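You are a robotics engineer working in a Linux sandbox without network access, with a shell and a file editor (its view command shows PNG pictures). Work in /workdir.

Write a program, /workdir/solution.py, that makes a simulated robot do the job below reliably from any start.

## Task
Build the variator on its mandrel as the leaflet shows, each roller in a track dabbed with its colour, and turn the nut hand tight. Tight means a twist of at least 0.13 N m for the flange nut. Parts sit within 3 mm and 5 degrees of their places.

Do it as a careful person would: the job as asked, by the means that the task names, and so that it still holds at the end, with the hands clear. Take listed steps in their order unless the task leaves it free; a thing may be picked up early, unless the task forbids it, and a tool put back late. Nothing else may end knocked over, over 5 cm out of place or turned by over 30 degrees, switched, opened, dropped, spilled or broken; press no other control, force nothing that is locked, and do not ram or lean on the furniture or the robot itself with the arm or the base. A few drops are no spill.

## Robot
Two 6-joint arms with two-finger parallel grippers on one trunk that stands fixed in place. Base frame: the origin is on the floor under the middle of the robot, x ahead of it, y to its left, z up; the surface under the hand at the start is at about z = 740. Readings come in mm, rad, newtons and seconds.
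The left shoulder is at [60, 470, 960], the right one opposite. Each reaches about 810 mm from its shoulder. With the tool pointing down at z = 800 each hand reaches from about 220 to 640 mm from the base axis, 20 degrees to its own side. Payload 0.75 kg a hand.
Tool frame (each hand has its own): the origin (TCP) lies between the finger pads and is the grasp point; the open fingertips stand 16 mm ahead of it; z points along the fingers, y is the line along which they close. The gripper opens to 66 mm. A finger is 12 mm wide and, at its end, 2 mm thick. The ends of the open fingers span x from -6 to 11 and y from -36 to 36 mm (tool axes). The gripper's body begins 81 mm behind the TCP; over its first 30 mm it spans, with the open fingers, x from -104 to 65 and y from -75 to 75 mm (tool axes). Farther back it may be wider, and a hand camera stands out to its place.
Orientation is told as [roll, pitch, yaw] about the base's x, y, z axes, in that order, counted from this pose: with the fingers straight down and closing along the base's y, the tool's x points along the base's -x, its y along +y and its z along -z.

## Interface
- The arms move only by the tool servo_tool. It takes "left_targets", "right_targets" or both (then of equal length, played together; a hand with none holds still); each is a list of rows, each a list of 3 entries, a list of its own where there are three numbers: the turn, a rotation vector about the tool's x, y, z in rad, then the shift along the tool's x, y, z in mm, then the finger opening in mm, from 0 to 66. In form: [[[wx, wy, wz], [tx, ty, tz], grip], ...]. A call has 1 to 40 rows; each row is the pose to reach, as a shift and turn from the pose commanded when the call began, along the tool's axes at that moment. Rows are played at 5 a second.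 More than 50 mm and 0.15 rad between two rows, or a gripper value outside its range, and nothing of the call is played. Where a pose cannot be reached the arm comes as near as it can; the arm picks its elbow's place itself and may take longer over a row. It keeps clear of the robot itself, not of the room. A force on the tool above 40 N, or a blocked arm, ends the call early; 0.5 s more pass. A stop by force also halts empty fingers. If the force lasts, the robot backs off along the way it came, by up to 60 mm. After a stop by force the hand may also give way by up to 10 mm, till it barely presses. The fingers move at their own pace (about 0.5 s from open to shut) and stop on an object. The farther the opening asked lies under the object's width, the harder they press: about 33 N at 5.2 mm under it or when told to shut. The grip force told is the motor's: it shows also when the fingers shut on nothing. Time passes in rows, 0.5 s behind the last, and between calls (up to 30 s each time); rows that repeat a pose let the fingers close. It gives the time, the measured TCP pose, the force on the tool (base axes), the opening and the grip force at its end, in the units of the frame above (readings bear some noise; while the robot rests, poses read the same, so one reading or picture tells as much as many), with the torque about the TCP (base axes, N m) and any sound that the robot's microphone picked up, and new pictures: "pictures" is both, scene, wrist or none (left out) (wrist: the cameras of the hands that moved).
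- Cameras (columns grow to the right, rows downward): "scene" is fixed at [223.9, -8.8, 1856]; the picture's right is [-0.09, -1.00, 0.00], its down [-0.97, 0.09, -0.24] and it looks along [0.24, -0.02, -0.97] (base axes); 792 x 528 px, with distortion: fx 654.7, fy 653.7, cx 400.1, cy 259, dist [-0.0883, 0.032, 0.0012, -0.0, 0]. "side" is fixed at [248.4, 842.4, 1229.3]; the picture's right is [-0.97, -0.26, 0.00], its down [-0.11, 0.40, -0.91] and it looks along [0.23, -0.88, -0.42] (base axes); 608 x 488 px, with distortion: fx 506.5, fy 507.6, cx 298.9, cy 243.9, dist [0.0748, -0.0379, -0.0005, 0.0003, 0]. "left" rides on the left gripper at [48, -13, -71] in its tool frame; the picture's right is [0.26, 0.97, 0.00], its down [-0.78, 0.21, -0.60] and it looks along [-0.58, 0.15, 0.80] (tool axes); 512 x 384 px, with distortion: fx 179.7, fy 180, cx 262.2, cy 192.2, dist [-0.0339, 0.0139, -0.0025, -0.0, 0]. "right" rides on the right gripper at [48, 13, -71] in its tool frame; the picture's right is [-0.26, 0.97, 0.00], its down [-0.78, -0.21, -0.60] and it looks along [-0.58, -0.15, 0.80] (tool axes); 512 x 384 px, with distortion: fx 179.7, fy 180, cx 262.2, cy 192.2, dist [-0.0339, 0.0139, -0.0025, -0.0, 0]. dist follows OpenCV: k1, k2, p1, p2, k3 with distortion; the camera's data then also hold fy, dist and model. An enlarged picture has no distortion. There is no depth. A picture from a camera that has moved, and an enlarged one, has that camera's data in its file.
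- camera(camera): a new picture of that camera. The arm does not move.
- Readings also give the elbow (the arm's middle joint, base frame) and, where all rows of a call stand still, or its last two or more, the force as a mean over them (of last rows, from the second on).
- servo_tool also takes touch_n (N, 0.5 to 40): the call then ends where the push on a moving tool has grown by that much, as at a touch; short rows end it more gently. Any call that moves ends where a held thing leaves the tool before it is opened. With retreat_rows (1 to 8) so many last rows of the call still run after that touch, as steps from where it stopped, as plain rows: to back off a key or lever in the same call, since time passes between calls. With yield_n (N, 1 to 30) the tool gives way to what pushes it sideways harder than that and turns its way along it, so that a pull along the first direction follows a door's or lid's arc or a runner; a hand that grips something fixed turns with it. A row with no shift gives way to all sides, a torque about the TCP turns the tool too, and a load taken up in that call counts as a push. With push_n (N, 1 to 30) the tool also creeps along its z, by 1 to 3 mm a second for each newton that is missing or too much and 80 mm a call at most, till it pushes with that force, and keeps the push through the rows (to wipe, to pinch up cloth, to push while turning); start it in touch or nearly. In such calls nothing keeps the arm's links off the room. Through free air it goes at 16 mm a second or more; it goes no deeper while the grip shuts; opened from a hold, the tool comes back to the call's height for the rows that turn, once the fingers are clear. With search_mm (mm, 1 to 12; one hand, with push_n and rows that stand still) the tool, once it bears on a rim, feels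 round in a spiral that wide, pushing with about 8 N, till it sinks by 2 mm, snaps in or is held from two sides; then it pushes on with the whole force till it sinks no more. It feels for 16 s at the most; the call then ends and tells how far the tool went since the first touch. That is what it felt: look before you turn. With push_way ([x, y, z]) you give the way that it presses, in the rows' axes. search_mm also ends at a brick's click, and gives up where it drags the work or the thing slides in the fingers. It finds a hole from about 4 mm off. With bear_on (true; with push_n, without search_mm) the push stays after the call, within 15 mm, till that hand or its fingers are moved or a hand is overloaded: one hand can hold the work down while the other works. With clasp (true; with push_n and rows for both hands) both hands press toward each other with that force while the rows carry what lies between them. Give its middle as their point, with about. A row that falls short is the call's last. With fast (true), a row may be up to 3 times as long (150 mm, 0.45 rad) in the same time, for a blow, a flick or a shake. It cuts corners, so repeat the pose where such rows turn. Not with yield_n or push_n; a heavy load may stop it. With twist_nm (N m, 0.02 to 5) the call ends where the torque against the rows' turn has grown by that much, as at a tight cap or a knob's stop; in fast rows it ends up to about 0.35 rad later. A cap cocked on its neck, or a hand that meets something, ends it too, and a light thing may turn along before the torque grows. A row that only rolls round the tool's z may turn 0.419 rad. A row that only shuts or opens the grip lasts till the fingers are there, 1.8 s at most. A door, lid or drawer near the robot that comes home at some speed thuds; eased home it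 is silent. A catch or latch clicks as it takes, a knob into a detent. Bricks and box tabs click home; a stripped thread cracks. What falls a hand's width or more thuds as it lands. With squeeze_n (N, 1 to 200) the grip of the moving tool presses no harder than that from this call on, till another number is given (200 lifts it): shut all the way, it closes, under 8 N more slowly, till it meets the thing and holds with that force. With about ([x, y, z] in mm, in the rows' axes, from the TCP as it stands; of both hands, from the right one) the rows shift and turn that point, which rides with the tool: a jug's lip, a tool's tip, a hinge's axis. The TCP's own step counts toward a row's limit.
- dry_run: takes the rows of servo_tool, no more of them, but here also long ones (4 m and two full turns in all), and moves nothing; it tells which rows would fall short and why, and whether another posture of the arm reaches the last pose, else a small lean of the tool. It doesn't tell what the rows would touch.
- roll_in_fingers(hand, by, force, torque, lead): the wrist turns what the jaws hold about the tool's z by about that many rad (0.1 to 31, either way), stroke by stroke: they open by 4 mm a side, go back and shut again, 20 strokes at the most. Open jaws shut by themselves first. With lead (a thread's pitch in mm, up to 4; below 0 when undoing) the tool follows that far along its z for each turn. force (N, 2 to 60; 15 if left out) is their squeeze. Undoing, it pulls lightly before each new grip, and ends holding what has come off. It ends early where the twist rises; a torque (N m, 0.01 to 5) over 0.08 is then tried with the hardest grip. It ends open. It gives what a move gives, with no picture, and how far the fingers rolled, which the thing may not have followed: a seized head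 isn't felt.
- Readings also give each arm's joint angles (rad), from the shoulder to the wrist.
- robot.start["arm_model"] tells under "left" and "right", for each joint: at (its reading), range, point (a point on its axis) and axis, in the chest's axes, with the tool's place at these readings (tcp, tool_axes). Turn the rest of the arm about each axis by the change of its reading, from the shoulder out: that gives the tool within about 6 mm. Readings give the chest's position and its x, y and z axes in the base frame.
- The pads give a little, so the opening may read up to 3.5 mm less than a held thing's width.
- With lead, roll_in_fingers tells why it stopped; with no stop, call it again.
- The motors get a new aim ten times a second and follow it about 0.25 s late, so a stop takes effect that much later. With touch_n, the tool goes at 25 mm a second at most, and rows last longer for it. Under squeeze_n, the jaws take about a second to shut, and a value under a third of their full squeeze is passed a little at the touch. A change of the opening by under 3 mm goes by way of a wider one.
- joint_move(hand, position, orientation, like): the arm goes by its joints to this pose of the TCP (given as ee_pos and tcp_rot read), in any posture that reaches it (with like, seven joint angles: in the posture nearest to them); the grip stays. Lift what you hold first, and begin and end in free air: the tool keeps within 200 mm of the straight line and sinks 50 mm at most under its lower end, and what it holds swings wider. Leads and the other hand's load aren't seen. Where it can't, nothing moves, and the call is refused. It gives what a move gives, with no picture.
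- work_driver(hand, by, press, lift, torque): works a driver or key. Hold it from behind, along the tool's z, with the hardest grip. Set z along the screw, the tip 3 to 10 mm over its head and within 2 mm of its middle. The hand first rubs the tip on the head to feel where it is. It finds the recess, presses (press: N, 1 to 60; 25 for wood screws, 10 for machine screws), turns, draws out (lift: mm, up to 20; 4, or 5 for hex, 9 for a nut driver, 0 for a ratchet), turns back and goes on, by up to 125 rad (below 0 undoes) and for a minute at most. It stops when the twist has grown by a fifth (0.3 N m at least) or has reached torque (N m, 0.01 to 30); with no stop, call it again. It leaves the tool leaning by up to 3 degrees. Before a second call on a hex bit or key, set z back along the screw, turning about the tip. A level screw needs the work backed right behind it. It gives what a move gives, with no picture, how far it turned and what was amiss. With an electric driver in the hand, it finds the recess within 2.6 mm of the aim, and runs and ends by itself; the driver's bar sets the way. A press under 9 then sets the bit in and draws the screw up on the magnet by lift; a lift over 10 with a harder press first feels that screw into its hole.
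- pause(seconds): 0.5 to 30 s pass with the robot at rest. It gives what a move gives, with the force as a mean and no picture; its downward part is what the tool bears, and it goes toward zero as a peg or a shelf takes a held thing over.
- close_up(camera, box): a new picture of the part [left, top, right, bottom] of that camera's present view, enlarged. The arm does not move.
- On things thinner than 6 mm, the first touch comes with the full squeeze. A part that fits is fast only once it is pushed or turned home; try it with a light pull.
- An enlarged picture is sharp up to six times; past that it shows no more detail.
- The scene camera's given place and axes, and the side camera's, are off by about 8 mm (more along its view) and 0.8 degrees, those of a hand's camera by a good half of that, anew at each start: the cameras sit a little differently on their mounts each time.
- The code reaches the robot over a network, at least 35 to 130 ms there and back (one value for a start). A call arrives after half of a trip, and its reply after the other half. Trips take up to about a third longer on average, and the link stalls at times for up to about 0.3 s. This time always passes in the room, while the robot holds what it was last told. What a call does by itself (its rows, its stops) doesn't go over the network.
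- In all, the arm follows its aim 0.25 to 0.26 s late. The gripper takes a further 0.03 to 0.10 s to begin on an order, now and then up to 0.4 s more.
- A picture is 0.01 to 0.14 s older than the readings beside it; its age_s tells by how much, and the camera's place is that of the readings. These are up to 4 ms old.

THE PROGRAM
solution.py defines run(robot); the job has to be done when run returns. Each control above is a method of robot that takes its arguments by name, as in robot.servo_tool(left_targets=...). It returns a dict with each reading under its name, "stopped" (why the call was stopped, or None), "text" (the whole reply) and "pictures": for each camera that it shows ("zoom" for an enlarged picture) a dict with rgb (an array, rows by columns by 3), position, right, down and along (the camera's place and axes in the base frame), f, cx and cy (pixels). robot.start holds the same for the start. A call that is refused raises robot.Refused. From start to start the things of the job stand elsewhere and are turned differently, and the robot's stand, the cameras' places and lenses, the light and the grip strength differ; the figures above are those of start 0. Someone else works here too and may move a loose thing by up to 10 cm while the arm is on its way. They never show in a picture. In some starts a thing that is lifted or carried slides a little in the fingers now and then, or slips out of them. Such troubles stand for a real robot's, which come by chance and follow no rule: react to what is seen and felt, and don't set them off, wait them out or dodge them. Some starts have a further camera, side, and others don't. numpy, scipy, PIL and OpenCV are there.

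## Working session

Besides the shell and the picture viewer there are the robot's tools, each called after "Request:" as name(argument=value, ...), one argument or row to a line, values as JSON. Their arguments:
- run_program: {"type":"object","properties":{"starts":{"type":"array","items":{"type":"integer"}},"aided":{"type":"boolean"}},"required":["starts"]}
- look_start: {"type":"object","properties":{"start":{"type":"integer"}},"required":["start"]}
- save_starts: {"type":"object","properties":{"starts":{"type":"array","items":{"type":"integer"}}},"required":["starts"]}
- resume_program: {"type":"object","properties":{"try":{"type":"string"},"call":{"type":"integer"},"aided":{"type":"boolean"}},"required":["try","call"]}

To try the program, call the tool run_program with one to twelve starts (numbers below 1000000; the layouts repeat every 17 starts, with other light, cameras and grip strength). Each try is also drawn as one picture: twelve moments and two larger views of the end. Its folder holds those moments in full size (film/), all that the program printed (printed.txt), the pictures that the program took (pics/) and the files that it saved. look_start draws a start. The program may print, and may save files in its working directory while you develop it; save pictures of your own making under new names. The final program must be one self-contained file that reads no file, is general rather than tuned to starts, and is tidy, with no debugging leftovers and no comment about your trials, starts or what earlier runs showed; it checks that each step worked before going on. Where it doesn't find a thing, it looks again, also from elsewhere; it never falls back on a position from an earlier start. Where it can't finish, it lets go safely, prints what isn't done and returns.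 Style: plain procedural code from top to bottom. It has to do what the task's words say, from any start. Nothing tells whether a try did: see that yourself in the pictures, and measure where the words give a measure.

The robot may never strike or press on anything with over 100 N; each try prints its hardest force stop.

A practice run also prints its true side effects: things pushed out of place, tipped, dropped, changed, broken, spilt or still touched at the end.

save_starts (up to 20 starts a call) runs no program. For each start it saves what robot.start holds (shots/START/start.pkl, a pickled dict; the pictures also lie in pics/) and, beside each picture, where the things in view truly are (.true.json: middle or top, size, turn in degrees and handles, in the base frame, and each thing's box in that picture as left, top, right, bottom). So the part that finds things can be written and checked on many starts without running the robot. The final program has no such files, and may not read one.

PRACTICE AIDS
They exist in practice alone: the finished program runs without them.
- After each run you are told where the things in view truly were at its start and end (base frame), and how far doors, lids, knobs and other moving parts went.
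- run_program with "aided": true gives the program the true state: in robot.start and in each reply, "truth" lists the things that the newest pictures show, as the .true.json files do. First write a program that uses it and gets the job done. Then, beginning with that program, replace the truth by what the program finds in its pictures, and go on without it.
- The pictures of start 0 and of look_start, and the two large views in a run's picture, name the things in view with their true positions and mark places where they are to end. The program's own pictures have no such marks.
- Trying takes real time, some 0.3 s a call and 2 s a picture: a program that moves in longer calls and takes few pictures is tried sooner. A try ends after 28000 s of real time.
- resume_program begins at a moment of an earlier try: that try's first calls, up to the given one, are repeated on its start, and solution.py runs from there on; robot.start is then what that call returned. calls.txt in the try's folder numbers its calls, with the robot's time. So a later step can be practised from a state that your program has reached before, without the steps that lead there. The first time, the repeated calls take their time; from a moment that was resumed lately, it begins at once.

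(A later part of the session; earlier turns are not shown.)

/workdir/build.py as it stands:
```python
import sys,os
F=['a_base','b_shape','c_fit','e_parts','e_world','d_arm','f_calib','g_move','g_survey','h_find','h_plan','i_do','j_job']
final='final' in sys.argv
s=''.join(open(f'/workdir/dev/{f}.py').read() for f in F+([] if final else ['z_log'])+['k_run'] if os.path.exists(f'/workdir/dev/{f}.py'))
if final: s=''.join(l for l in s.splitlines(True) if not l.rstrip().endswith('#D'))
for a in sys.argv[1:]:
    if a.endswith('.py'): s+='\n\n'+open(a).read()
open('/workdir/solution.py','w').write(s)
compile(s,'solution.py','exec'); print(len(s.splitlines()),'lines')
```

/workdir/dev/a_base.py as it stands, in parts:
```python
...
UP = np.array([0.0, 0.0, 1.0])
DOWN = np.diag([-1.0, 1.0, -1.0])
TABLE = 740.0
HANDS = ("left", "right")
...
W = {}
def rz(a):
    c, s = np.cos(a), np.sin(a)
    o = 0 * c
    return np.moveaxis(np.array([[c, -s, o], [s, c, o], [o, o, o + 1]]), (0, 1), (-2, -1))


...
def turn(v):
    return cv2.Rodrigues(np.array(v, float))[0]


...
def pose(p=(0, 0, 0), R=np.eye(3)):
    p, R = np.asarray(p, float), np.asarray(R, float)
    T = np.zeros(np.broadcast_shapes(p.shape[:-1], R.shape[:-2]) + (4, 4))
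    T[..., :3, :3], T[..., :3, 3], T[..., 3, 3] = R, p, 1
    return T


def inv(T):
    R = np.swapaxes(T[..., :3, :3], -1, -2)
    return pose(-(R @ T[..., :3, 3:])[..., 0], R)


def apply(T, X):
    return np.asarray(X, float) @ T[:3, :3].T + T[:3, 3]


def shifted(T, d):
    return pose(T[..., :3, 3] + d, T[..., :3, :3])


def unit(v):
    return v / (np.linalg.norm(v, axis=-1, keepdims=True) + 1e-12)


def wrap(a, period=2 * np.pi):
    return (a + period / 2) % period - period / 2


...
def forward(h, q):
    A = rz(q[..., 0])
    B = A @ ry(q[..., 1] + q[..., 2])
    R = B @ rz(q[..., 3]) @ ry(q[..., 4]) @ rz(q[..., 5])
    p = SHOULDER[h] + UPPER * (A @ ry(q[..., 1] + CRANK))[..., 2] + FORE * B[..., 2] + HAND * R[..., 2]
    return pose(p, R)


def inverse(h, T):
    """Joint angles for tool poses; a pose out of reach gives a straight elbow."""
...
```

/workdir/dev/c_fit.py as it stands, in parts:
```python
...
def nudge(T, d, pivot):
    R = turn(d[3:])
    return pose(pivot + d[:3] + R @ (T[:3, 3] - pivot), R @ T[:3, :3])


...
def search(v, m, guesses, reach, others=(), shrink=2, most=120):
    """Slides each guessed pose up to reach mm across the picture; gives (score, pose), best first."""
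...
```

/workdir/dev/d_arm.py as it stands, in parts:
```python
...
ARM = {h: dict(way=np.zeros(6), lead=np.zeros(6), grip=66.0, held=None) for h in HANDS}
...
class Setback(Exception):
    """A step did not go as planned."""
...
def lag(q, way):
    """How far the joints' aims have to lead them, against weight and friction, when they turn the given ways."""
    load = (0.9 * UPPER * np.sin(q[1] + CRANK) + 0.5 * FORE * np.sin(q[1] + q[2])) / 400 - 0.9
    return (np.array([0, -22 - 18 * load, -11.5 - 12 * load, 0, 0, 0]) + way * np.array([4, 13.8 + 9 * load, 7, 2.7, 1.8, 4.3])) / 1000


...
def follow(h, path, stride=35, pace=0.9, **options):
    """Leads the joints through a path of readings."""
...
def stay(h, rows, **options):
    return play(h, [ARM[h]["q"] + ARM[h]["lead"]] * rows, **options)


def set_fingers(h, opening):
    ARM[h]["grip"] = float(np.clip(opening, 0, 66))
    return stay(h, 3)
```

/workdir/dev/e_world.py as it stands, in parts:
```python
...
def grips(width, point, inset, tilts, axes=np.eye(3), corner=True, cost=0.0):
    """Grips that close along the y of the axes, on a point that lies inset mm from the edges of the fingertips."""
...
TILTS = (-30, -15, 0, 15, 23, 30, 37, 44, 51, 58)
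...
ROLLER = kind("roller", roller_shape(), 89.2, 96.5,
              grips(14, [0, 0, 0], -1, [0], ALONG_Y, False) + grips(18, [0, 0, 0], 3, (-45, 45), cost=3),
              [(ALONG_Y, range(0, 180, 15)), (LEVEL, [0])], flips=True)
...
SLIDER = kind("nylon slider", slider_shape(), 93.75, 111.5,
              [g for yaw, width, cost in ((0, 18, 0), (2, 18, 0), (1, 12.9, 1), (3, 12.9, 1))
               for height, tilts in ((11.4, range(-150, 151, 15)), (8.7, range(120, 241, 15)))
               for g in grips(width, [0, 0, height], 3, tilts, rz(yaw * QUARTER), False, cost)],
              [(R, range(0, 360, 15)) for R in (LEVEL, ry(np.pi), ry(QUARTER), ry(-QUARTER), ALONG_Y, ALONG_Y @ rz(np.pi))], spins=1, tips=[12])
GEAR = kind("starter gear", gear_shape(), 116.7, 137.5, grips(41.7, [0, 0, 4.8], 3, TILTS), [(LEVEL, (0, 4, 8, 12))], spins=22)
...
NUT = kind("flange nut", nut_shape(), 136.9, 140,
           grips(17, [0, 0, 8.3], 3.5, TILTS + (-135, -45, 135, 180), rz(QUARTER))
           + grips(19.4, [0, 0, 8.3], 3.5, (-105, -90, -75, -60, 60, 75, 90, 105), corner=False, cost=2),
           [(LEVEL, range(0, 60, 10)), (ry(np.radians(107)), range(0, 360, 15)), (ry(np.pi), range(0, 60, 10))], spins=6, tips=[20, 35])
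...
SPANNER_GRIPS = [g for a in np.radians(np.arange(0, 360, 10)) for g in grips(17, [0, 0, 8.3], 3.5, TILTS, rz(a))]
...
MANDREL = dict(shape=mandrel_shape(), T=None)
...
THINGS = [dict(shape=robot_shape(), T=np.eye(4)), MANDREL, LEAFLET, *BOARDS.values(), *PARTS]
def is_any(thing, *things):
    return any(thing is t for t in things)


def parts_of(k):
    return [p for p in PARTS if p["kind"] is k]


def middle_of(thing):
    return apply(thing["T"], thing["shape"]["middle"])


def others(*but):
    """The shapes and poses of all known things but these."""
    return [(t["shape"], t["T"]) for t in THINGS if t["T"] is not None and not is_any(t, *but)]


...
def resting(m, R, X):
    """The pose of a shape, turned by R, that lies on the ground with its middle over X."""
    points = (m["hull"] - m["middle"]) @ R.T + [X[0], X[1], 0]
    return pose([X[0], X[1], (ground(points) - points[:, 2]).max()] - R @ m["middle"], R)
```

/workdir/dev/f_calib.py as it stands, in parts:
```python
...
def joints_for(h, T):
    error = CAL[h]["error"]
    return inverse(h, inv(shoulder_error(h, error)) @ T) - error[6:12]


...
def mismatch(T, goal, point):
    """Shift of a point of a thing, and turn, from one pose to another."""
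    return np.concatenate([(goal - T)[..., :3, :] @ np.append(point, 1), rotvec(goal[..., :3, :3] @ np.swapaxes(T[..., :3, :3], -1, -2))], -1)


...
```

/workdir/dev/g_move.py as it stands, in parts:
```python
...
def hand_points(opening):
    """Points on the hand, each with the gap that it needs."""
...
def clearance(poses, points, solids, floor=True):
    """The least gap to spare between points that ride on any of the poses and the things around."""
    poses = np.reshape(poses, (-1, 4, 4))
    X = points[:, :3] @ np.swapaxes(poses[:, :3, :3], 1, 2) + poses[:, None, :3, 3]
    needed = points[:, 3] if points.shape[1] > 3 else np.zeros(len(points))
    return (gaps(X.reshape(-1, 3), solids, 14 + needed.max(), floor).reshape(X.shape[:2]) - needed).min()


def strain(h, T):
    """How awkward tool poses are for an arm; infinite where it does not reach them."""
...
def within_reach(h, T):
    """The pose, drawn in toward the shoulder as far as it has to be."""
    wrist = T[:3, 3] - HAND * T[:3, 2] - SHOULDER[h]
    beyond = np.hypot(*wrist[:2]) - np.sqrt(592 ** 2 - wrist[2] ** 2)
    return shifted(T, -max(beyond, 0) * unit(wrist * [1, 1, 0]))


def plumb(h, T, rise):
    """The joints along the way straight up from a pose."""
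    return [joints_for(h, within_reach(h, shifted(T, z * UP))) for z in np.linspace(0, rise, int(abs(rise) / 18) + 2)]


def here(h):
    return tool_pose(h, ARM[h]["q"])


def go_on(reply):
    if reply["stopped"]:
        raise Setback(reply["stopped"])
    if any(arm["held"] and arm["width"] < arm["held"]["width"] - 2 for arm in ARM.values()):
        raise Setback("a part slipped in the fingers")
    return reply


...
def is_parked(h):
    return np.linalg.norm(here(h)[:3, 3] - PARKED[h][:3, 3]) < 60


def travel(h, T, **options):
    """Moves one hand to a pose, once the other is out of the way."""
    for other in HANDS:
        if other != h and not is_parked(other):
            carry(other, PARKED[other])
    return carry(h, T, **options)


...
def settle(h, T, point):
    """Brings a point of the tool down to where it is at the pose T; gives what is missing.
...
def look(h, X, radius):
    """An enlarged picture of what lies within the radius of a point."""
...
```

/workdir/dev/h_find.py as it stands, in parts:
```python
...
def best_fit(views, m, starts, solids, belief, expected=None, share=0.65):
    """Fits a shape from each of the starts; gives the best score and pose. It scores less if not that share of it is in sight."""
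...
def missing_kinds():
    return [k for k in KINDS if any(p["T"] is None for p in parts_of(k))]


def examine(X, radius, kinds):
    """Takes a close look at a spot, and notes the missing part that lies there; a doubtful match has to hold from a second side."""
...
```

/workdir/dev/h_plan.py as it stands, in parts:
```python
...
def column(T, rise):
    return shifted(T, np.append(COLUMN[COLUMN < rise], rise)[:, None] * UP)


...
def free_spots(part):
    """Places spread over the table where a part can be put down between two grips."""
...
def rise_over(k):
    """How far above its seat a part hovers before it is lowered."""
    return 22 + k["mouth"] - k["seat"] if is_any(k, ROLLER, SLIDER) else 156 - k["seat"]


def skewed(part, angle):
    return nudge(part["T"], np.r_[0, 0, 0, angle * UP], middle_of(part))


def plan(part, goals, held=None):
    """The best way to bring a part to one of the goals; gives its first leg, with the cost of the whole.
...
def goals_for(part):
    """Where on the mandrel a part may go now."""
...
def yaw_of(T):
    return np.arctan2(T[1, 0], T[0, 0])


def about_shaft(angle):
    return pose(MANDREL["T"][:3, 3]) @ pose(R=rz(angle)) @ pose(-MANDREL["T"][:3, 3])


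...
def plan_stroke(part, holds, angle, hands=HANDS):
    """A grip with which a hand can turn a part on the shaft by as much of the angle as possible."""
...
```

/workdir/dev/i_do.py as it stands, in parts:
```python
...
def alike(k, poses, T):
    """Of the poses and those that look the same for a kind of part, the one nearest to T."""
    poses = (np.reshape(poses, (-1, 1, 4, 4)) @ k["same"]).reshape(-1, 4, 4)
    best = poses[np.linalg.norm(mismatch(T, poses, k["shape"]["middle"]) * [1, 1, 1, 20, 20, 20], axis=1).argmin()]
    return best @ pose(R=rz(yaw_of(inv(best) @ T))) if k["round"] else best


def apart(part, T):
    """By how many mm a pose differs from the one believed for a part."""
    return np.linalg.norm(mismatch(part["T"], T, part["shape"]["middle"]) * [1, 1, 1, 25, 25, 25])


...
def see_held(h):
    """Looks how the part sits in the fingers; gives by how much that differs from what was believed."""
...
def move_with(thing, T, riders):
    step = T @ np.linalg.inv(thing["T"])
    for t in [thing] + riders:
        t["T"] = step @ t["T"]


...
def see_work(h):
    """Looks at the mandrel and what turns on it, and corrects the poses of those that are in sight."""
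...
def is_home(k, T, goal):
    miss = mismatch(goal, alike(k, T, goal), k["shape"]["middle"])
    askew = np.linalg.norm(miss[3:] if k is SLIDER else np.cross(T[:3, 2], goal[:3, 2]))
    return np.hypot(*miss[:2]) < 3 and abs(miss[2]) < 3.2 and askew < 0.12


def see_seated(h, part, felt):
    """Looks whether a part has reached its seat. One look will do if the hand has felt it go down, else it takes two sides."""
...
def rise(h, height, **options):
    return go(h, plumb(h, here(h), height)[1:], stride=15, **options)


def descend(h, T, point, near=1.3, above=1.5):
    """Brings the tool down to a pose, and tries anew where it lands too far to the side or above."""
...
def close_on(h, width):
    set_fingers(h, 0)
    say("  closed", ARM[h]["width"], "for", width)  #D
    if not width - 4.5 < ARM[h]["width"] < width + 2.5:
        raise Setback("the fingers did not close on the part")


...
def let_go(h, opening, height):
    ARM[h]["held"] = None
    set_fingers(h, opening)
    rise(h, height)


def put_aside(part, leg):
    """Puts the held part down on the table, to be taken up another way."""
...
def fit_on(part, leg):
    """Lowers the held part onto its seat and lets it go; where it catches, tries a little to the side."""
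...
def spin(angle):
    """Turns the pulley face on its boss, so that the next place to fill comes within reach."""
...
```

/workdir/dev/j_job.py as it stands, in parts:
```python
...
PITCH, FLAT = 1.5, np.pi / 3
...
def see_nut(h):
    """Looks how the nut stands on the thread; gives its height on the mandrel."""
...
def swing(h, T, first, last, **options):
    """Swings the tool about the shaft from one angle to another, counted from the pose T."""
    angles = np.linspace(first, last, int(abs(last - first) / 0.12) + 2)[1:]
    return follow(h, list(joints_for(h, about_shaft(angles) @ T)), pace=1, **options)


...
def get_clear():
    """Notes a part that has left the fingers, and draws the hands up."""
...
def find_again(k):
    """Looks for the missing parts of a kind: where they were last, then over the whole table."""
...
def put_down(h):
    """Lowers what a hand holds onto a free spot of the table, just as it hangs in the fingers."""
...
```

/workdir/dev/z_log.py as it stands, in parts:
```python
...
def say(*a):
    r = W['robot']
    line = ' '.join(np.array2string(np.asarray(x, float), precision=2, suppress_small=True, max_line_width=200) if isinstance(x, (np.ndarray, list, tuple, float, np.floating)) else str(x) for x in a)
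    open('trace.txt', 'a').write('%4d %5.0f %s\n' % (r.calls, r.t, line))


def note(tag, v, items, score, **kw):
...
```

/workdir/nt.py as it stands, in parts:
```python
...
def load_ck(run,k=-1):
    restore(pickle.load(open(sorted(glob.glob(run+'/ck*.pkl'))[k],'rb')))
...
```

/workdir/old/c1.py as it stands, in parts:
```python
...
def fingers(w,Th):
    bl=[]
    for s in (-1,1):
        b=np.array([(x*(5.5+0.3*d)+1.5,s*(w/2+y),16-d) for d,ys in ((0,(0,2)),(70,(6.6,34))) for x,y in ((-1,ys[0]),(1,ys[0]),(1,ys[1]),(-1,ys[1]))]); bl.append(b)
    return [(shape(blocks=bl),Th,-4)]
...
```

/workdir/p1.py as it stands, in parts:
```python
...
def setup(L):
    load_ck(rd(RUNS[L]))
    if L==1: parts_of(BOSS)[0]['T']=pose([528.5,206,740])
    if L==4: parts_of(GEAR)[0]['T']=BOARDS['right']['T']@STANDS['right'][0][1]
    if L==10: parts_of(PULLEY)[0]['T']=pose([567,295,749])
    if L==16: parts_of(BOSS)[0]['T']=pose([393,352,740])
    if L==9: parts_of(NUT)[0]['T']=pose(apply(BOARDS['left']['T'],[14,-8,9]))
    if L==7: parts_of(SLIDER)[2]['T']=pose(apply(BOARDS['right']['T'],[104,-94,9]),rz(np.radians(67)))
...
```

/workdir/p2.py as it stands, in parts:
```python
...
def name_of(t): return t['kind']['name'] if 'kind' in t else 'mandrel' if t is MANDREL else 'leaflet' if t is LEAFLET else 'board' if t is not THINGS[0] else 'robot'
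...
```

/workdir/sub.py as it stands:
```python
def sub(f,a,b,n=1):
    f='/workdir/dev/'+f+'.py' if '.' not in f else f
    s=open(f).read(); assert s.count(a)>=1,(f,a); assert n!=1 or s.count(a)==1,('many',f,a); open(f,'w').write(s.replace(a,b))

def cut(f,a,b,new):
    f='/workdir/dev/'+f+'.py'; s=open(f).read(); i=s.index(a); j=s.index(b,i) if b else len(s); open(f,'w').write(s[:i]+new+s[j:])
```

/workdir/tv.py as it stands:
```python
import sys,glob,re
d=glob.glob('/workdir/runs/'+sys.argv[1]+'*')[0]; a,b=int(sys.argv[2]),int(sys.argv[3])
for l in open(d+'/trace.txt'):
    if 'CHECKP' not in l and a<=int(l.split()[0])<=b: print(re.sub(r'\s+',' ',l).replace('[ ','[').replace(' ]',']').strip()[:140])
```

```bash
cd /workdir; cp -r dev dev_bak_0500; cat > ed1.py <<'EOF'
from sub import sub,cut
# seats
sub('e_world','''def kind(name, m, seat, mouth, holds, rests=((np.eye(3), [0]),), spins=24, flips=False, tips=(), leans=0):
    """seat, mouth: its heights on the mandrel when home and where it starts to enter; rests: the turns on which it can lie,
    each with the yaws that look different; tips: how far off level it may be let go; leans: how far off level it may lie."""''',
'''def kind(name, m, seat, mouth, drop, holds, rests=((np.eye(3), [0]),), spins=24, flips=False, tips=(), leans=0):
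    """seat, mouth: its heights on the mandrel when home and where it starts to enter; drop: from how far it finds its seat by itself;
    rests: the turns on which it can lie, each with the yaws that look different; tips: how far off level it may be let go;
    leans: how far off level it may lie."""''')
sub('e_world','seat=seat, mouth=mouth, grips','seat=seat, mouth=mouth, drop=drop, grips')
sub('e_world','60.7, 137.5, thin','60.7, 137.5, 10, thin')
sub('e_world','62.7, 137.5, grips','62.7, 137.5, 6, grips')
sub('e_world','62.7, 108.7, thin','62.7, 108.7, 9, thin')
sub('e_world','66.2, 108.7, hub','66.2, 108.7, 6, hub')
sub('e_world','89.2, 96.5,\n','89.2, 96.5, 5.5,\n')
sub('e_world','98.7, 127.3, hub','101, 129.8, 16, hub')
sub('e_world','93.75, 111.5,\n','96.1, 111.5, 3.2,\n')
sub('e_world','116.7, 137.5, grips','119, 137.5, 6, grips')
sub('e_world','123.7, 137.5, thin','126, 137.5, 6, thin')
sub('e_world','136.9, 140,\n','136.9, 140, 2.5,\n')
sub('e_world','for g in grips(17, [0, 0, 8.3], 3.5, TILTS, rz(a))]','for g in grips(17, [0, 0, 9.4], 3.5, TILTS, rz(a))]')
sub('e_parts','tubes=[(7.3, 14.92, 10, 18), (28','tubes=[(7.3, 14.92, 7.7, 18), (28')
# arm
sub('d_arm','''arm["way"], arm["lead"] = np.zeros(6), np.zeros(6)''','''arm["way"], arm["lead"] = np.zeros(6), lag(arm["q"], 0)''')
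sub('d_arm','''ARM[h].update(q=inverse(h, pose(reply[h + "_ee_pos"], R)), width=reply[h + "_width"])''',
 '''ARM[h].update(q=inverse(h, pose(reply[h + "_ee_pos"], R)), width=reply[h + "_width"], force=np.array(reply[h + "_ft_force"]))''')
sub('g_move','if miss[0, 2] > 10:','if miss[0, 2] > 14:')
cut('i_do','def descend(','def close_on(','''def descend(h, T, point, near=1.3, above=1.5, then_creep=False):
    """Brings the tool down to a pose, and tries anew where it lands too far to the side or above.

    Before creeping on, a pent-up force in the joints counts as a miss too, since it pushes the tool aside when they break loose."""
    for n in range(6):
        miss = settle(h, T, point)
        aside = np.hypot(*miss[:2]) + then_creep * 0.2 * max(np.hypot(*ARM[h]["force"][:2]) - 4, 0)
        say("  settled", miss, ARM[h]["force"])  #D
        if aside < near + 0.15 * n and -above - 0.15 * n < miss[2] < 1.5 + 0.25 * n:
            return
    if miss[2] < -above - 1.5:
        raise Setback("the hand met something on its way down")


def creep(h, point, to, guided=(0, 0), via=None):
    """Lets a point of the tool creep down toward a place till it meets something; gives how far above the place it ends.

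    guided: between these heights above the place it goes on even where it is slowed."""
    arm = ARM[h]
    while True:
        at, lead = apply(here(h), point), arm["lead"]
        left = at[2] - to[2]
        way = via - at if via is not None and at[2] > via[2] + 6 else np.append((to - at)[:2], -np.clip(left, 15, 25))
        rows = int(np.clip(left / 3 + 2, 3, 8 if left < guided[1] else 4))
        go_on(stay(h, rows, push_n=4.5, push_way=(unit(way) @ forward(h, arm["q"] + lead)[:3, :3]).tolist()))
        arm["lead"] = lead
        went = at[2] - apply(here(h), point)[2]
        say("  crept to", apply(here(h), point) - to, "force", arm["force"])  #D
        if left - went < -1.5 or went < (0.4 if guided[0] < left - went < guided[1] else 1.4 * rows - 1):
            return left - went


''')
sub('i_do','''0.6 if is_any(k, ROLLER, SLIDER) else 1, 5)
    return creep(h, apply(part["in_hand"], foot), apply(goal, foot), notch)''','''0.6 if is_any(k, ROLLER, SLIDER) else 1, 5, True)
    return creep(h, apply(part["in_hand"], foot), apply(goal, foot), (k["drop"], k["mouth"] - k["seat"] - 5), notch)''')
cut('i_do','def let_go(','def put_aside(','''def let_go(h, opening, height):
    part, ARM[h]["held"] = ARM[h]["held"], None
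    if part:
        part.update(T=None, last=apply(here(h) @ part["in_hand"], part["shape"]["middle"]))
    set_fingers(h, opening)
    reply = follow(h, plumb(h, here(h), height)[1:], stride=15)
    if reply["stopped"]:
        get_clear()


''')
sub('i_do','''    part["T"] = resting(k["shape"], turn(np.cross(R[:, 2], UP)) @ leg["to"][:3, :3], apply(leg["to"], k["shape"]["middle"]))''',
'''    part["T"] = resting(k["shape"], turn(np.cross(R[:, 2], UP)) @ leg["to"][:3, :3], part["last"])''')
cut('i_do','def fit_on(','def spin(','''def fit_on(part, leg):
    """Lowers the held part onto its seat and lets it go; where it catches, tries a little to the side."""
    h, k = leg["hand"], part["kind"]
    part["goal"] = leg["to"]
    for n, offset in enumerate(((0, 0), (0, 0), (0, 0.7), (0, -0.7), (-1, 0), (1, 0), (0, 1.4), (0, -1.4))):
        travel(h, within_reach(h, shifted(leg["to"] @ inv(part["in_hand"]), rise_over(k) * UP)))
        slid = see_held(h)
        see_work(h)
        goal = part["goal"] = alike(k, goals_for(part), leg["to"])
        if slid > 3.5 or np.linalg.norm((goal - leg["to"])[:3, 3]) > 5:
            return
        left = lower_onto(h, part, goal, offset)
        say("  left", left, "lift", leg["lift"])  #D
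        if left < k["drop"] or (n > 3 and left < leg["lift"] + 1.5):
            let_go(h, leg["release"], max(40, 150 + TABLE - apply(here(h), part["grip"]["pad"])[2]))
            return see_seated(h, part, True)
    put_down(h)
    raise Setback("the " + k["name"] + " does not go down")


''')
sub('i_do','''    goal, part["goal"], part["T"] = part["goal"], None, None
''','''    goal, part["goal"] = part["goal"], None
''')
sub('i_do','''        if score > 0.45 and is_home(k, T, goal):
            return part.update''','''        if score > (0.56 if n and k is SLIDER else 0.45) and is_home(k, T, goal):
            return part.update''')
sub('i_do','abs(miss[2]) < 3.2 and askew < 0.12','abs(miss[2]) < 2.5 and askew < 0.11')
cut('i_do','def see_held(','def move_with(','''def see_held(h):
    """Looks how the part sits in the fingers; gives by how much that differs from what was believed."""
    part = ARM[h]["held"]
    k, m = part["kind"], part["shape"]
    part["T"] = here(h) @ part["in_hand"]
    v = look(h, middle_of(part), m["radius"] + 7)
    part["T"], solids = v["tool"] @ part["in_hand"], others(part)
    axes = np.kron(np.eye(2), v["tool"][:3, :3])
    belief = axes @ np.diag(1 / np.r_[1.5, 0.4, 1.5, np.radians([2, 8, 3])] ** 2) @ axes.T
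    starts = [part["T"] @ pose(R=rz(np.radians(a))) for a in ((0, -5, 5) if k is GEAR else (0,))]
    score, T = best_fit([v], m, starts, solids, belief, share=0.4)
    for pivots, reach in ((np.arange(-30, 31, 5), 6), (np.arange(-105, 106, 7.5), 12)):
        if score < 0.55:
            pad = apply(v["tool"], part["grip"]["pad"])
            guesses = [nudge(G, np.r_[0, 0, 0, a * v["tool"][:3, 1]], pad) for G in starts for a in np.radians(pivots)]
            found = [G for _, G in search(v, m, guesses, reach, solids, 3)[:6]] or starts
            better, G = best_fit([v], m, found, solids, belief / 4, share=0.4)
            if better > max(score + 0.03, 0.35 + 0.01 * min(apart(part, alike(k, G, part["T"])), 15)):
                score, T = better, G
    note("held " + k["name"], v, [(m, T)], score)  #D
    part["unseen"] = (part["unseen"] + 1) * (score < 0.35)
    if part["unseen"]:
        return 0.0
    T = alike(k, T, part["T"])
    say("  slid", mismatch(part["in_hand"], inv(v["tool"]) @ T, m["middle"]) * [1, 1, 1, 57, 57, 57], "width", ARM[h]["width"])  #D
    change = apart(part, T)
    part.update(T=T, in_hand=inv(v["tool"]) @ T)
    part["grip"] = dict(part["grip"], G=inv(part["in_hand"]))
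    return change


''')
sub('i_do','''width=ARM[h]["width"], origin=skewed(part, leg["skew"]))''','''width=ARM[h]["width"], origin=middle_of(part), unseen=0)''')
sub('i_do','''        if slid > 3.5 or np.linalg.norm((goal''','''        if part["unseen"] > 1:
            break
        if slid > 3.5 or np.linalg.norm((goal''')
cut('j_job','def put_down(','# -------','''''')
sub('i_do','def lower_onto(','''def put_down(h):
    """Feels what a hand holds down onto a free spot of the table, however it hangs in the fingers."""
    part = ARM[h]["held"]
    pad, opening, options = part["grip"]["pad"], min(ARM[h]["width"] + 9, 66), []
    below = (apply(here(h), pad) - apply(here(h) @ part["in_hand"], part["shape"]["hull"]))[:, 2].max()
    for X in free_spots(part) or [part["origin"]]:
        for n, R in enumerate((here(h)[:3, :3], DOWN)):
            for T in [pose(X + below * UP - R @ pad, R) for R in rz(np.arange(12) * np.pi / 6) @ R]:
                options.append((strain(h, column(T, 60)).max() + 15 * n, T))
    options = sorted((o for o in options if o[0] < np.inf), key=lambda o: o[0])
    if not options:
        raise Setback("no place to put the " + part["kind"]["name"] + " down")
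    T = next((T for _, T in options if clearance(column(T, 60), hand_points(opening), others(part), floor=False) > 0), options[0][1])
    travel(h, shifted(T, (part["shape"]["radius"] + 10) * UP))
    creep(h, pad, apply(T, pad) - below * UP)
    let_go(h, opening, 50)
    part["goal"] = None


def lower_onto(''')
sub('j_job','HANDS[is_parked("left")]','HANDS[int(is_parked("left"))]')
cut('j_job','def swing(','# -------','''def swing(h, T, first, last, pace=1.0, **options):
    """Swings the tool along the thread from one angle to another, counted from the pose T."""
    angles = np.linspace(first, last, int(abs(last - first) / 0.135 / pace) + 2)[1:]
    poses = about_shaft(angles) @ shifted(T, (PITCH * angles / (2 * np.pi))[:, None] * UP)
    return follow(h, list(joints_for(h, poses)), pace=1, **options)


def grasp_nut(h, T, pad, angle):
    """Closes the fingers on the nut's flats at the pose T, coming from where the last stroke has left them."""
    if angle < -0.5:
        go_on(swing(h, T, angle, -0.2))
        go_on(swing(h, T, -0.2, 0))
    for _ in range(3):
        miss = mismatch(here(h), T, pad)
        if np.hypot(*miss[:2]) > 2.2 or abs(miss[2]) > 2 or np.linalg.norm(miss[3:]) > 0.07:
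            descend(h, T, pad, 1.6)
        set_fingers(h, 0)
        say("  closed", ARM[h]["width"], mismatch(here(h), T, pad)[:3])  #D
        if 14.5 < ARM[h]["width"] < 18.5:
            return
        set_fingers(h, 35)
        rise(h, 10)
    raise Setback("the fingers did not close on the nut")


def tighten():
    """Runs the nut down stroke by stroke. It is tight when it stands at the foot of the thread and withstands a twist in a further stroke."""
    nut = parts_of(NUT)[0]
    stroke = plan_stroke(nut, SPANNER_GRIPS, -3.3)
    h, grip, end = stroke["hand"], stroke["grip"], stroke["angle"]
    say("TIGHTEN", h, np.degrees(end), (nut["T"] @ grip["G"])[:3, 2])  #D
    ARM[h]["grip"] = 35
    top = nut["T"] @ grip["G"]
    travel(h, within_reach(h, shifted(top, 35 * UP)))
    see_work(h)
    height, angle, stuck, withstood = see_nut(h), 0, False, 0
    for _ in range(60):
        if W["robot"].t > 2000:  #D
            break  #D
        top = shifted(top, apply(nut["T"] @ grip["G"], grip["pad"]) - apply(top, grip["pad"]))
        start = -((np.arctan2(top[1, 1], top[0, 1]) - yaw_of(nut["T"]) + 0.05) % FLAT) + 0.05
        grasp_nut(h, about_shaft(start) @ top, grip["pad"], angle - start)
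        length = 0.45 if stuck else max(start - end, 0.45)
        if height < NUT_HOME + 1.5 and not 0.25 < length % FLAT < 0.8:
            # The nut looks the same after a sixth of a turn, so only such a stroke shows whether it has followed.
            length -= (length - 0.8) % FLAT
        before, yaw = here(h), yaw_of(nut["T"])
        reply = swing(h, before, 0, -length, 0.35 if stuck else 1, twist_nm=TWIST)
        turned = wrap(yaw_of(here(h) @ inv(before)) + 2.5) - 2.5
        say("  turned", np.degrees([start, turned]), reply["stopped"], reply[h + "_ft_force"], reply[h + "_wrist_torque"], ARM[h]["width"])  #D
        angle = start + turned
        nut["T"] = about_shaft(turned) @ shifted(nut["T"], PITCH * turned / (2 * np.pi) * UP)
        set_fingers(h, 35)
        height = see_nut(h)
        twisted = "torque" in (reply["stopped"] or "")
        withstood = (withstood + 1 + 2 * twisted) * (stuck and abs(wrap(yaw_of(nut["T"]) - yaw)) < 0.15)
        stuck = bool(reply["stopped"]) or abs(wrap(yaw_of(nut["T"]) - yaw - turned, FLAT)) > 0.17
        if withstood >= 3 and height < NUT_HOME + 1.5:
            W["tight"] = True
            return rise(h, 60)
        if withstood > 8:
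            break
    raise Setback("the nut does not come tight")


''')
sub('j_job','''PITCH, FLAT = 1.5, np.pi / 3
NUT_HOME = 129.0''','''PITCH, FLAT = 1.5, np.pi / 3
NUT_HOME, TWIST = 128.5, 0.2''')
sub('j_job','''        try:
            if W.get("work in doubt"):''','''        if W["robot"].t > 2000:  #D
            raise Setback("out of time")  #D
        try:
            if W.get("work in doubt"):''')
EOF
python3 ed1.py && python3 build.py && cat p1.py && grep -n "def joints_for" -A8 dev/*.py && grep -n "def mismatch" -A6 dev/*.py && grep -n "def hand_view" -A14 dev/*.py
```

```text
2171 lines
from nt import *
import dv
RUNS={0:'018_start51',1:'018_start52',2:'015_start36',3:'017_start37',4:'017_start38',5:'017_start39',6:'017_start40',7:'017_start41',8:'018_start59',9:'017_start43',10:'017_start44',11:'018_start45',12:'018_start46',13:'018_start47',14:'018_start48',15:'018_start49',16:'018_start50'}
def setup(L):
    load_ck(rd(RUNS[L]))
    if L==1: parts_of(BOSS)[0]['T']=pose([528.5,206,740])
    if L==4: parts_of(GEAR)[0]['T']=BOARDS['right']['T']@STANDS['right'][0][1]
    if L==10: parts_of(PULLEY)[0]['T']=pose([567,295,749])
    if L==16: parts_of(BOSS)[0]['T']=pose([393,352,740])
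    if L==9: parts_of(NUT)[0]['T']=pose(apply(BOARDS['left']['T'],[14,-8,9]))
    if L==7: parts_of(SLIDER)[2]['T']=pose(apply(BOARDS['right']['T'],[104,-94,9]),rz(np.radians(67)))
def tl(leg,T):
    R=(T@leg['grip']['G'])[:3,:3]; return int(round(np.degrees(np.arctan2(R[2,0],-R[2,2]))))
if __name__=='__main__':
  for L in map(int,sys.argv[1:]):
    setup(L); print('layout',L); t00=time.process_time()
    for k in KINDS:
        if os.environ.get('ONLY') and k['name'][-3:] not in os.environ['ONLY']:
            for p in parts_of(k):
                p['T']=goals_for(p)[0]; p['seated']=True; p['dabs']=['blue','yellow']*3
            continue
        out=[]; t0=time.process_time()
        while any(not p['seated'] for p in parts_of(k)) and len(out)<25:
            m=next_move(k)
            if not np.isfinite(m['cost']): out.append('FAIL'); 
            if not np.isfinite(m['cost']):
                p=[p for p in parts_of(k) if not p['seated']][0]; p['T']=goals_for(p)[0]; p['seated']=True
            elif 'turn' in m:
                face=parts_of(PULLEY if k is ROLLER else PLATE)[0]
                try: s=plan_stroke(face,RIM_GRIPS if k is ROLLER else PLATE['grips'],m['turn']); out.append('turn%s%d/%d'%(s['hand'][0],np.degrees(s['angle']),np.degrees(m['turn']))); spin_model(s['angle'])
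                except Setback: out.append('NOTURN'); spin_model(m['turn'])
                continue
            else:
                p=m['part']; out.append('%s%s(%d>%d c%.0f%s%s)'%(m['hand'][0],'H' if m['home'] else 's',tl(m,p['T']),tl(m,m['to']),m['cost'],(' l%d'%m['lift'] if m['lift'] else '')+(' skew' if m['skew'] else ''),' o%.0f'%(m['opening']-m['grip']['width']) if m['opening']-m['grip']['width']<11 else '')); p['T']=m['to']; p['seated']=m['home']
                if not m['home']:
                    R=p['T'][:3,:3]
                    if R[2,2]>0.7: R=turn(np.cross(R[:,2],UP)/max(1e-9,np.linalg.norm(np.cross(R[:,2],UP)))*np.arccos(min(1,R[2,2])))@R
                    p['T']=resting(p['shape'],R,middle_of(p))
            if k is PULLEY: p['dabs']=['blue','yellow']*3
        print('  ',k['name'][-6:],' '.join(out),'[%.0fs]'%(time.process_time()-t0))
dev/f_calib.py:20:def joints_for(h, T):
dev/f_calib.py-21-    error = CAL[h]["error"]
dev/f_calib.py-22-    return inverse(h, inv(shoulder_error(h, error)) @ T) - error[6:12]
dev/f_calib.py-23-
dev/f_calib.py-24-
dev/f_calib.py-25-def mount(h, error=None):
dev/f_calib.py-26-    error = CAL[h]["error"] if error is None else error
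dev/f_calib.py-27-    return CAL[h]["mount"] @ pose(error[12:15], turn(error[15:]))
dev/f_calib.py-28-
dev/f_calib.py:93:def mismatch(T, goal, point):
dev/f_calib.py-94-    """Shift of a point of a thing, and turn, from one pose to another."""
dev/f_calib.py-95-    return np.concatenate([(goal - T)[..., :3, :] @ np.append(point, 1), rotvec(goal[..., :3, :3] @ np.swapaxes(T[..., :3, :3], -1, -2))], -1)
dev/f_calib.py-96-
dev/f_calib.py-97-
dev/f_calib.py-98-def calibrate():
dev/f_calib.py-99-    """Finds the arms' errors and the poses of the things that stand level, so that all sightings of these agree."""
dev/f_calib.py:52:def hand_view(h, picture):
dev/f_calib.py-53-    """A view from a hand's camera. Its pose is told more finely than the tool's, so the joints are reckoned from it."""
dev/f_calib.py-54-    return place_view(dict(make_view(picture, None), hand=h, told=camera_pose(picture), width=ARM[h]["width"]))
dev/f_calib.py-55-
dev/f_calib.py-56-
dev/f_calib.py-57-def fit_mount(h, views):
dev/f_calib.py-58-    """Finds how the camera sits on the hand from the outlines of the fingers, each view at another opening."""
dev/f_calib.py-59-    cal = CAL[h]
dev/f_calib.py-60-    prior, origin = np.diag(ERROR_SPREAD[12:] ** -2), cal["mount"][:3, 3]
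dev/f_calib.py-61-    for v in views:
dev/f_calib.py-62-        v.update(T=cal["mount"], fingers=[], own=fingers_shape(v["width"]))
dev/f_calib.py-63-    tries = [[search(v, v["own"], [pose(depth * cal["mount"][:3, 2])], 12)[0] for v in views] for depth in range(-16, 17, 4)]
dev/f_calib.py-64-    T = pose(np.median([T[:3, 3] for _, T in max(tries, key=lambda found: sum(f[0] for f in found))], 0))
dev/f_calib.py-65-    for sigma in (9, 7, 5, 4, 3, 2, 2, 1.5, 1.2, 1, 1):
dev/f_calib.py-66-        H, b, score = np.zeros((6, 6)), np.zeros(6), 0.0
```

```bash
cd /workdir; cat > ed2.py <<'EOF'
from sub import sub,cut
sub('i_do','''    goal, part["goal"] = part["goal"], None
    earlier, views = [here(h)], []''','''    goal, earlier, views = part["goal"], [here(h)], []''')
sub('i_do','''            return part.update(T=T, seated=True, last=None)
    raise Setback("the " + k["name"] + " is not in its seat")''','''            return part.update(T=T, seated=True)''')
sub('i_do','''            return see_seated(h, part, True)
''','''            see_seated(h, part, True)
            if not part["seated"]:
                raise Setback("the " + k["name"] + " is not in its seat")
            return
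''')
cut('j_job','def find_again(','    if is_any(k, *missing_kinds()):\n        views','''def find_again(k):
    """Looks for the missing parts of a kind: where they were last, then over the whole table."""
    for part in parts_of(k):
        if part["T"] is None and part["goal"] is not None and np.linalg.norm((part["last"] - MANDREL["T"][:3, 3])[:2]) < 70:
            see_seated(HANDS[int(is_parked("left"))], part, False)
        if part["T"] is None and part["last"] is not None:
            examine(np.append(part["last"][:2], TABLE + 9), 45, [k])
''')
sub('i_do','origin=middle_of(part), unseen=0)','origin=middle_of(part), goal=None, unseen=0)')
sub('j_job','abs(wrap(yaw_of(nut["T"]) - yaw)) < 0.15','abs(wrap(yaw_of(nut["T"]) - yaw, FLAT)) < 0.15')
EOF
python3 ed2.py; python3 build.py; cat dv.py | head -30; python3 tv.py 030_start97 600 900 | grep -i -E "nut|setb" | head; grep -i "nut" runs/030_start97/trace.txt | head -5; cat > t1.py <<'EOF'
from p2 import *
load_ck(rd('030_start97'))
p=parts_of(NUT)[0]; print(middle_of(p),p['T'][:3,2],[ (name_of(t),middle_of(t).round()) for t in THINGS if t['T'] is not None and np.linalg.norm(middle_of(t)-middle_of(p))<120], MANDREL['T'][:3,3])
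print(plan(p,goals_for(p))['cost'])
setup(12); p=parts_of(NUT)[0]; print(middle_of(p),p['T'][:3,2])
EOF
python3 t1.py
```

```text
2171 lines
import sys,glob,pickle,time
import numpy as np,cv2
from lg import load_log
from mont import mont
np.set_printoptions(linewidth=200,suppress=True,precision=2)
import os
for f in ('a_base','b_shape','c_fit','e_parts','e_world','d_arm','f_calib','g_move','g_survey','h_find','h_plan','i_do'):
    if os.path.exists(f'/workdir/dev/{f}.py'): exec(compile(open(f'/workdir/dev/{f}.py').read(),f'dev/{f}.py','exec'))
camT=camera_pose
def raw(v): return (v['rgb']//64).astype(np.uint8)
def draw(v,items,scale=1,others=()):
    im=cv2.resize(np.ascontiguousarray(raw(v)[...,::-1]),None,fx=scale,fy=scale,interpolation=cv2.INTER_CUBIC)
    for m,T in items:
        X,D=seen_edges(v,m,T,others)
        if len(X)==0: continue
        u,n,_=edge_lines(v,apply(T,X),D@T[:3,:3].T); o,w=match_edges(v,u,n,1.0)
        for p,ww in zip(u,w): cv2.circle(im,tuple((((p+0.5)*scale-0.5)*16).astype(int)),14,(0,255,0) if ww>0.4 else (255,0,255),-1,cv2.LINE_AA,4)
    cv2.putText(im,v.get('name',''),(3,14),0,0.5,(0,0,255),1)
    return im
def rundir(s): return glob.glob(f'/workdir/runs/01[34]_start{s}')[0]
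def load_survey(s):
    run=rundir(s); L=load_log(run); V={}
    SIGHTINGS.clear()
    for h in HANDS:
        CAL[h].update(error=np.zeros(18), belief=np.diag(ERROR_SPREAD ** -2), expected=np.zeros(18))
        d=[d for d in L if d['tag']=='servo_tool' and h in d['pictures']][0]
        CAL[h]['mount']=inv(pose(d[h+'_ee_pos'],Rotation.from_euler('xyz',d[h+'_tcp_rot']).as_matrix()@DOWN))@camT(d['pictures'][h])
    for d in L:
        if d['tag']=='servo_tool': take_in(d)
        if d['tag']=='close_up':
  81   118 examine flange nut v50 [0.21 0.45]
  85   126 examine flange nut v52 [0.71]
 583   846 CHECKPOINT flange nut cpu 59.26
 583   846 MOVE flange nut None inf 0 None
 583   846 SETBACK no way to take the flange nut
[286.77 391.31 747.22] [ 0.08 -0.06 -0.99] [('flange nut', array([287., 391., 747.]))] [335.2   94.84 739.95]
inf
[287.98 391.44 746.55] [-0.   -0.01  1.  ]
```

```bash
cd /workdir; python3 nt.py 030_start97 "examine" 2 500 "50,52"; grep -i "examine" runs/030_start97/trace.txt
```

```text
2
  74   101 examine nylon slider v47 [0.21 0.75 0.28]
  76   104 examine nylon slider v48 [0.19 0.73 0.38]
  78   108 examine nylon slider v49 [0.24 0.88 0.2 ]
  81   118 examine flange nut v50 [0.21 0.45]
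  83   122 examine boss v51 [0.75 0.38]
  85   126 examine flange nut v52 [0.71]
```

View /workdir/pics/m.png

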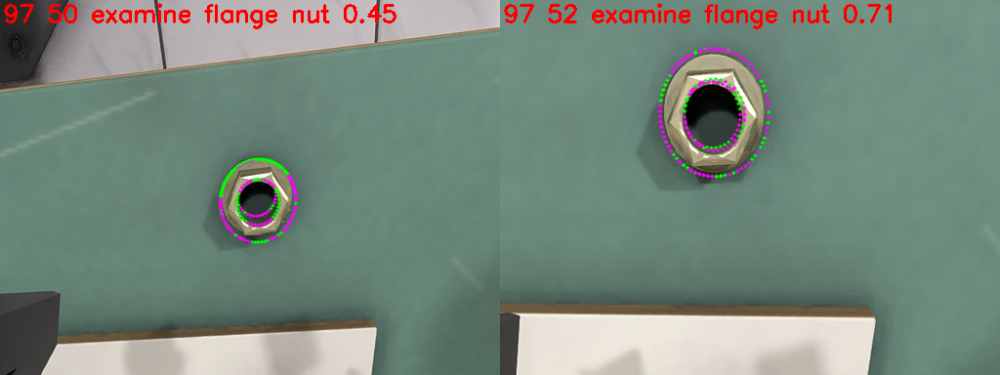

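```bash
cd /workdir; sed -n '/^def seen_edges/,$p' dev/c_fit.py
```

```text
def seen_edges(v, m, T, others=()):
    """The edge points of a shape that a view shows, fewer of them where an edge is foreshortened."""
    eye = apply(inv(T), v["T"][:3, 3])
    X, D = edge_points(m, eye)
    length = np.sqrt(np.maximum(1 - (unit(X - eye) * D).sum(1) ** 2, 0))
    ok = np.diff(np.floor(np.cumsum(np.minimum(1.15 * length, 1))), prepend=0) > 0
    ok[ok] = in_sight(v, apply(T, X[ok]), [(m, T)] + list(others))
    if "explained" in v:
        ok[ok] = v["explained"][tuple(project(v, apply(T, X[ok]))[0].round().astype(int).T[::-1])] == 0
    return X[ok], D[ok]


def without_edges_of(v, solids):
    """The view, with the edges of known things ruled out as evidence for another."""
    explained = np.zeros(v["size"][::-1], np.uint8)
    for n, (m, T) in enumerate(solids):
        X, D = seen_edges(v, m, T, solids[:n] + solids[n + 1:])
        ends = project(v, apply(T, np.stack([X - 0.6 * m["step"] * D, X + 0.6 * m["step"] * D], 1)))[0]
        if len(X):
            cv2.polylines(explained, list(ends.round().astype(np.int32)), False, 1, int(1 + v["f"] / np.linalg.norm(apply(T, X[0]) - v["T"][:3, 3])))
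    return dict(v, explained=explained)


def edge_lines(v, X, D):
    """Where edge points fall in the picture, and the normals of their edges there."""
    u, depth = project(v, X)
    t = unit(project(v, X + 0.1 * D)[0] - u)
    return u, np.stack([-t[:, 1], t[:, 0]], 1), depth


def sample(v, u):
    u = u.astype(np.float32)
    return cv2.remap(v["rgb"], u[..., 0], u[..., 1], cv2.INTER_LINEAR, borderMode=cv2.BORDER_REPLICATE) / np.float32(64)


def match_edges(v, u, n, sigma):
    """For each edge point, the likeliest edge of the picture along its normal: its offset and its weight."""
    reach = int(2.5 * sigma + 3)
    s = np.arange(-reach, reach + 1.0)
    at, side = u[:, None] + s[:, None] * n[:, None], n[:, None, ::-1] * [1, -1]
    left, right = sample(v, at + side), sample(v, at - side)
    across = left + right + sample(v, at)
    g = np.sqrt(((across[:, 2:] - across[:, :-2]) ** 2).sum(2)) / 6
    astray = np.sqrt(((left - right)[:, 1:-1] ** 2).sum(2)) / 2
    s = s[1:-1]
    a, b, c = g[:, :-2], g[:, 1:-1], g[:, 2:]
    peak = (b >= a) & (b > c) & (astray[:, 1:-1] < 0.6 * b)
    offset = s[1:-1] + np.clip(0.5 * (a - c) / np.minimum(a - 2 * b + c, -1e-6), -0.5, 0.5)
    weight = peak * b * b / (b * b + (5 * v["grain"]) ** 2) * np.exp(-0.5 * (offset / sigma) ** 2)
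    k = np.arange(len(u)), weight.argmax(1)
    return offset[k], weight[k]


def edge_jacobian(v, X, u, n, depth, pivot):
    """How the edges move along their normals when the shape shifts or turns about the pivot."""
    w = (u - v["c"]) / v["f"]
    g = np.column_stack([n, -(n * w).sum(1)]) * (v["f"] / depth)[:, None] @ v["T"][:3, :3].T
    return np.hstack([g, np.cross(X - pivot, g)])


def nudge(T, d, pivot):
    R = turn(d[3:])
    return pose(pivot + d[:3] + R @ (T[:3, 3] - pivot), R @ T[:3, :3])


def spread(xy, z, tilt, yaw):
    """The weights of a belief about a pose, from its spreads in mm and degrees."""
    return np.diag(1 / np.r_[xy, xy, z, np.radians([tilt, tilt, yaw])] ** 2)


def fit(views, m, T, belief, others=(), sigmas=(4, 2.5, 1.6, 1.1, 1.0), expected=None):
    """Moves a shape till its edges lie on those of the pictures.

    Gives the pose, the share of its edges that were found (less if these all run one way), how many were in sight,
    and the weights of the result."""
    expected = T if expected is None else expected
    score, count, H = 0.0, 0, np.zeros((6, 6))
    for k, sigma in enumerate(sigmas):
        if k % 2 == 0:
            seen = [seen_edges(v, m, T, others) for v in views]
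        count = sum(len(X) for X, _ in seen)
        if count < 8:
            return T, 0.0, count, H
        for _ in range(2):
            pivot = apply(T, m["middle"])
            H, b, score = np.zeros((6, 6)), np.zeros(6), 0.0
            for v, (X, D) in zip(views, seen):
                if len(X):
                    X = apply(T, X)
                    u, n, depth = edge_lines(v, X, D @ T[:3, :3].T)
                    offset, weight = match_edges(v, u, n, sigma)
                    J = edge_jacobian(v, X, u, n, depth, pivot)
                    ways = (n @ WAYS) ** 2
                    score += (weight.sum() + len(X) * ((weight @ ways + 2 * weight.mean()) / (ways.sum(0) + 2)).min()) / count / 2
                    weight = weight * min(1, 60 / len(X)) / (0.25 * sigma ** 2 + (0.06 * v["f"] / depth) ** 2)
                    H += J.T * weight @ J
                    b += J.T * weight @ offset
            back = np.r_[apply(expected, m["middle"]) - pivot, cv2.Rodrigues(expected[:3, :3] @ T[:3, :3].T)[0][:, 0]]
            T = nudge(T, np.linalg.solve(H + belief, b + belief @ back), pivot)
    return T, score, count, H


def edge_maps(v, shrink):
    """How strongly the picture, made smaller, shows an edge near each pixel, for each of eight directions."""
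    if ("maps", shrink) not in v:
        small = cv2.resize(v["rgb"], None, fx=1 / shrink, fy=1 / shrink, interpolation=cv2.INTER_AREA) / np.float32(64)
        gx, gy = cv2.Sobel(small, -1, 1, 0, scale=0.125), cv2.Sobel(small, -1, 0, 1, scale=0.125)
        xx, yy, xy = (gx * gx).sum(2), (gy * gy).sum(2), (gx * gy).sum(2)
        power = xx + yy + 1e-6
        floor = (5 * v["grain"] * np.sqrt(shrink)) ** 2
        strength = power / (power + floor + 0.35 * cv2.dilate(power, np.ones((5, 5))))
        maps = []
        for a in np.arange(8) * np.pi / 4:
            agree = np.maximum(((xx - yy) * np.float32(np.cos(a)) + 2 * xy * np.float32(np.sin(a))) / power, 0)
            near = cv2.GaussianBlur(strength * agree ** 2, (0, 0), 0.7)
            maps.append(near - 0.6 * cv2.blur(near, (9, 9)))
        v["maps", shrink] = np.array(maps)
    return v["maps", shrink]


def search(v, m, guesses, reach, others=(), shrink=2, most=120):
    """Slides each guessed pose up to reach mm across the picture; gives (score, pose), best first."""
    found = []
    maps = edge_maps(v, shrink)
    for T in guesses:
        X, D = seen_edges(v, m, T, others)
        if len(X) < 8:
            continue
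        k = np.linspace(0, len(X) - 1, min(most, len(X))).astype(int)
        u, n, depth = edge_lines(v, apply(T, X[k]), D[k] @ T[:3, :3].T)
        r = int(min(reach * v["f"] / np.median(depth) / shrink, 90)) + 1
        if ("padded", shrink, r) not in v:
            v["padded", shrink, r] = np.pad(maps, ((0, 0), (r + 1, r + 1), (r + 1, r + 1)))
        padded = v["padded", shrink, r]
        total = np.zeros((2 * r + 1, 2 * r + 1), np.float32)
        way = np.round(np.arctan2(n[:, 1], n[:, 0]) * 8 / np.pi).astype(int) % 8
        for w, (x, y) in zip(way, np.round((u + 0.5) / shrink - 0.5).astype(int) + 1):
            total += padded[w, y:y + 2 * r + 1, x:x + 2 * r + 1]
        y, x = np.unravel_index(total.argmax(), total.shape)
        middle = apply(T, m["middle"])
        to = project(v, middle)[0] + np.array([x - r, y - r]) * shrink
        found.append((total[y, x] / len(k), shifted(T, slide(v, middle, to))))
    return sorted(found, key=lambda f: -f[0])


def slide(v, X, u):
    """The shift that brings a point to a pixel: level where the view is steep enough, else across the view."""
    d, eye = ray(v, u), v["T"][:3, 3]
    return (on_level(v, u, X[2]) if d[2] < -0.35 else eye + d * np.linalg.norm(X - eye)) - X
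```

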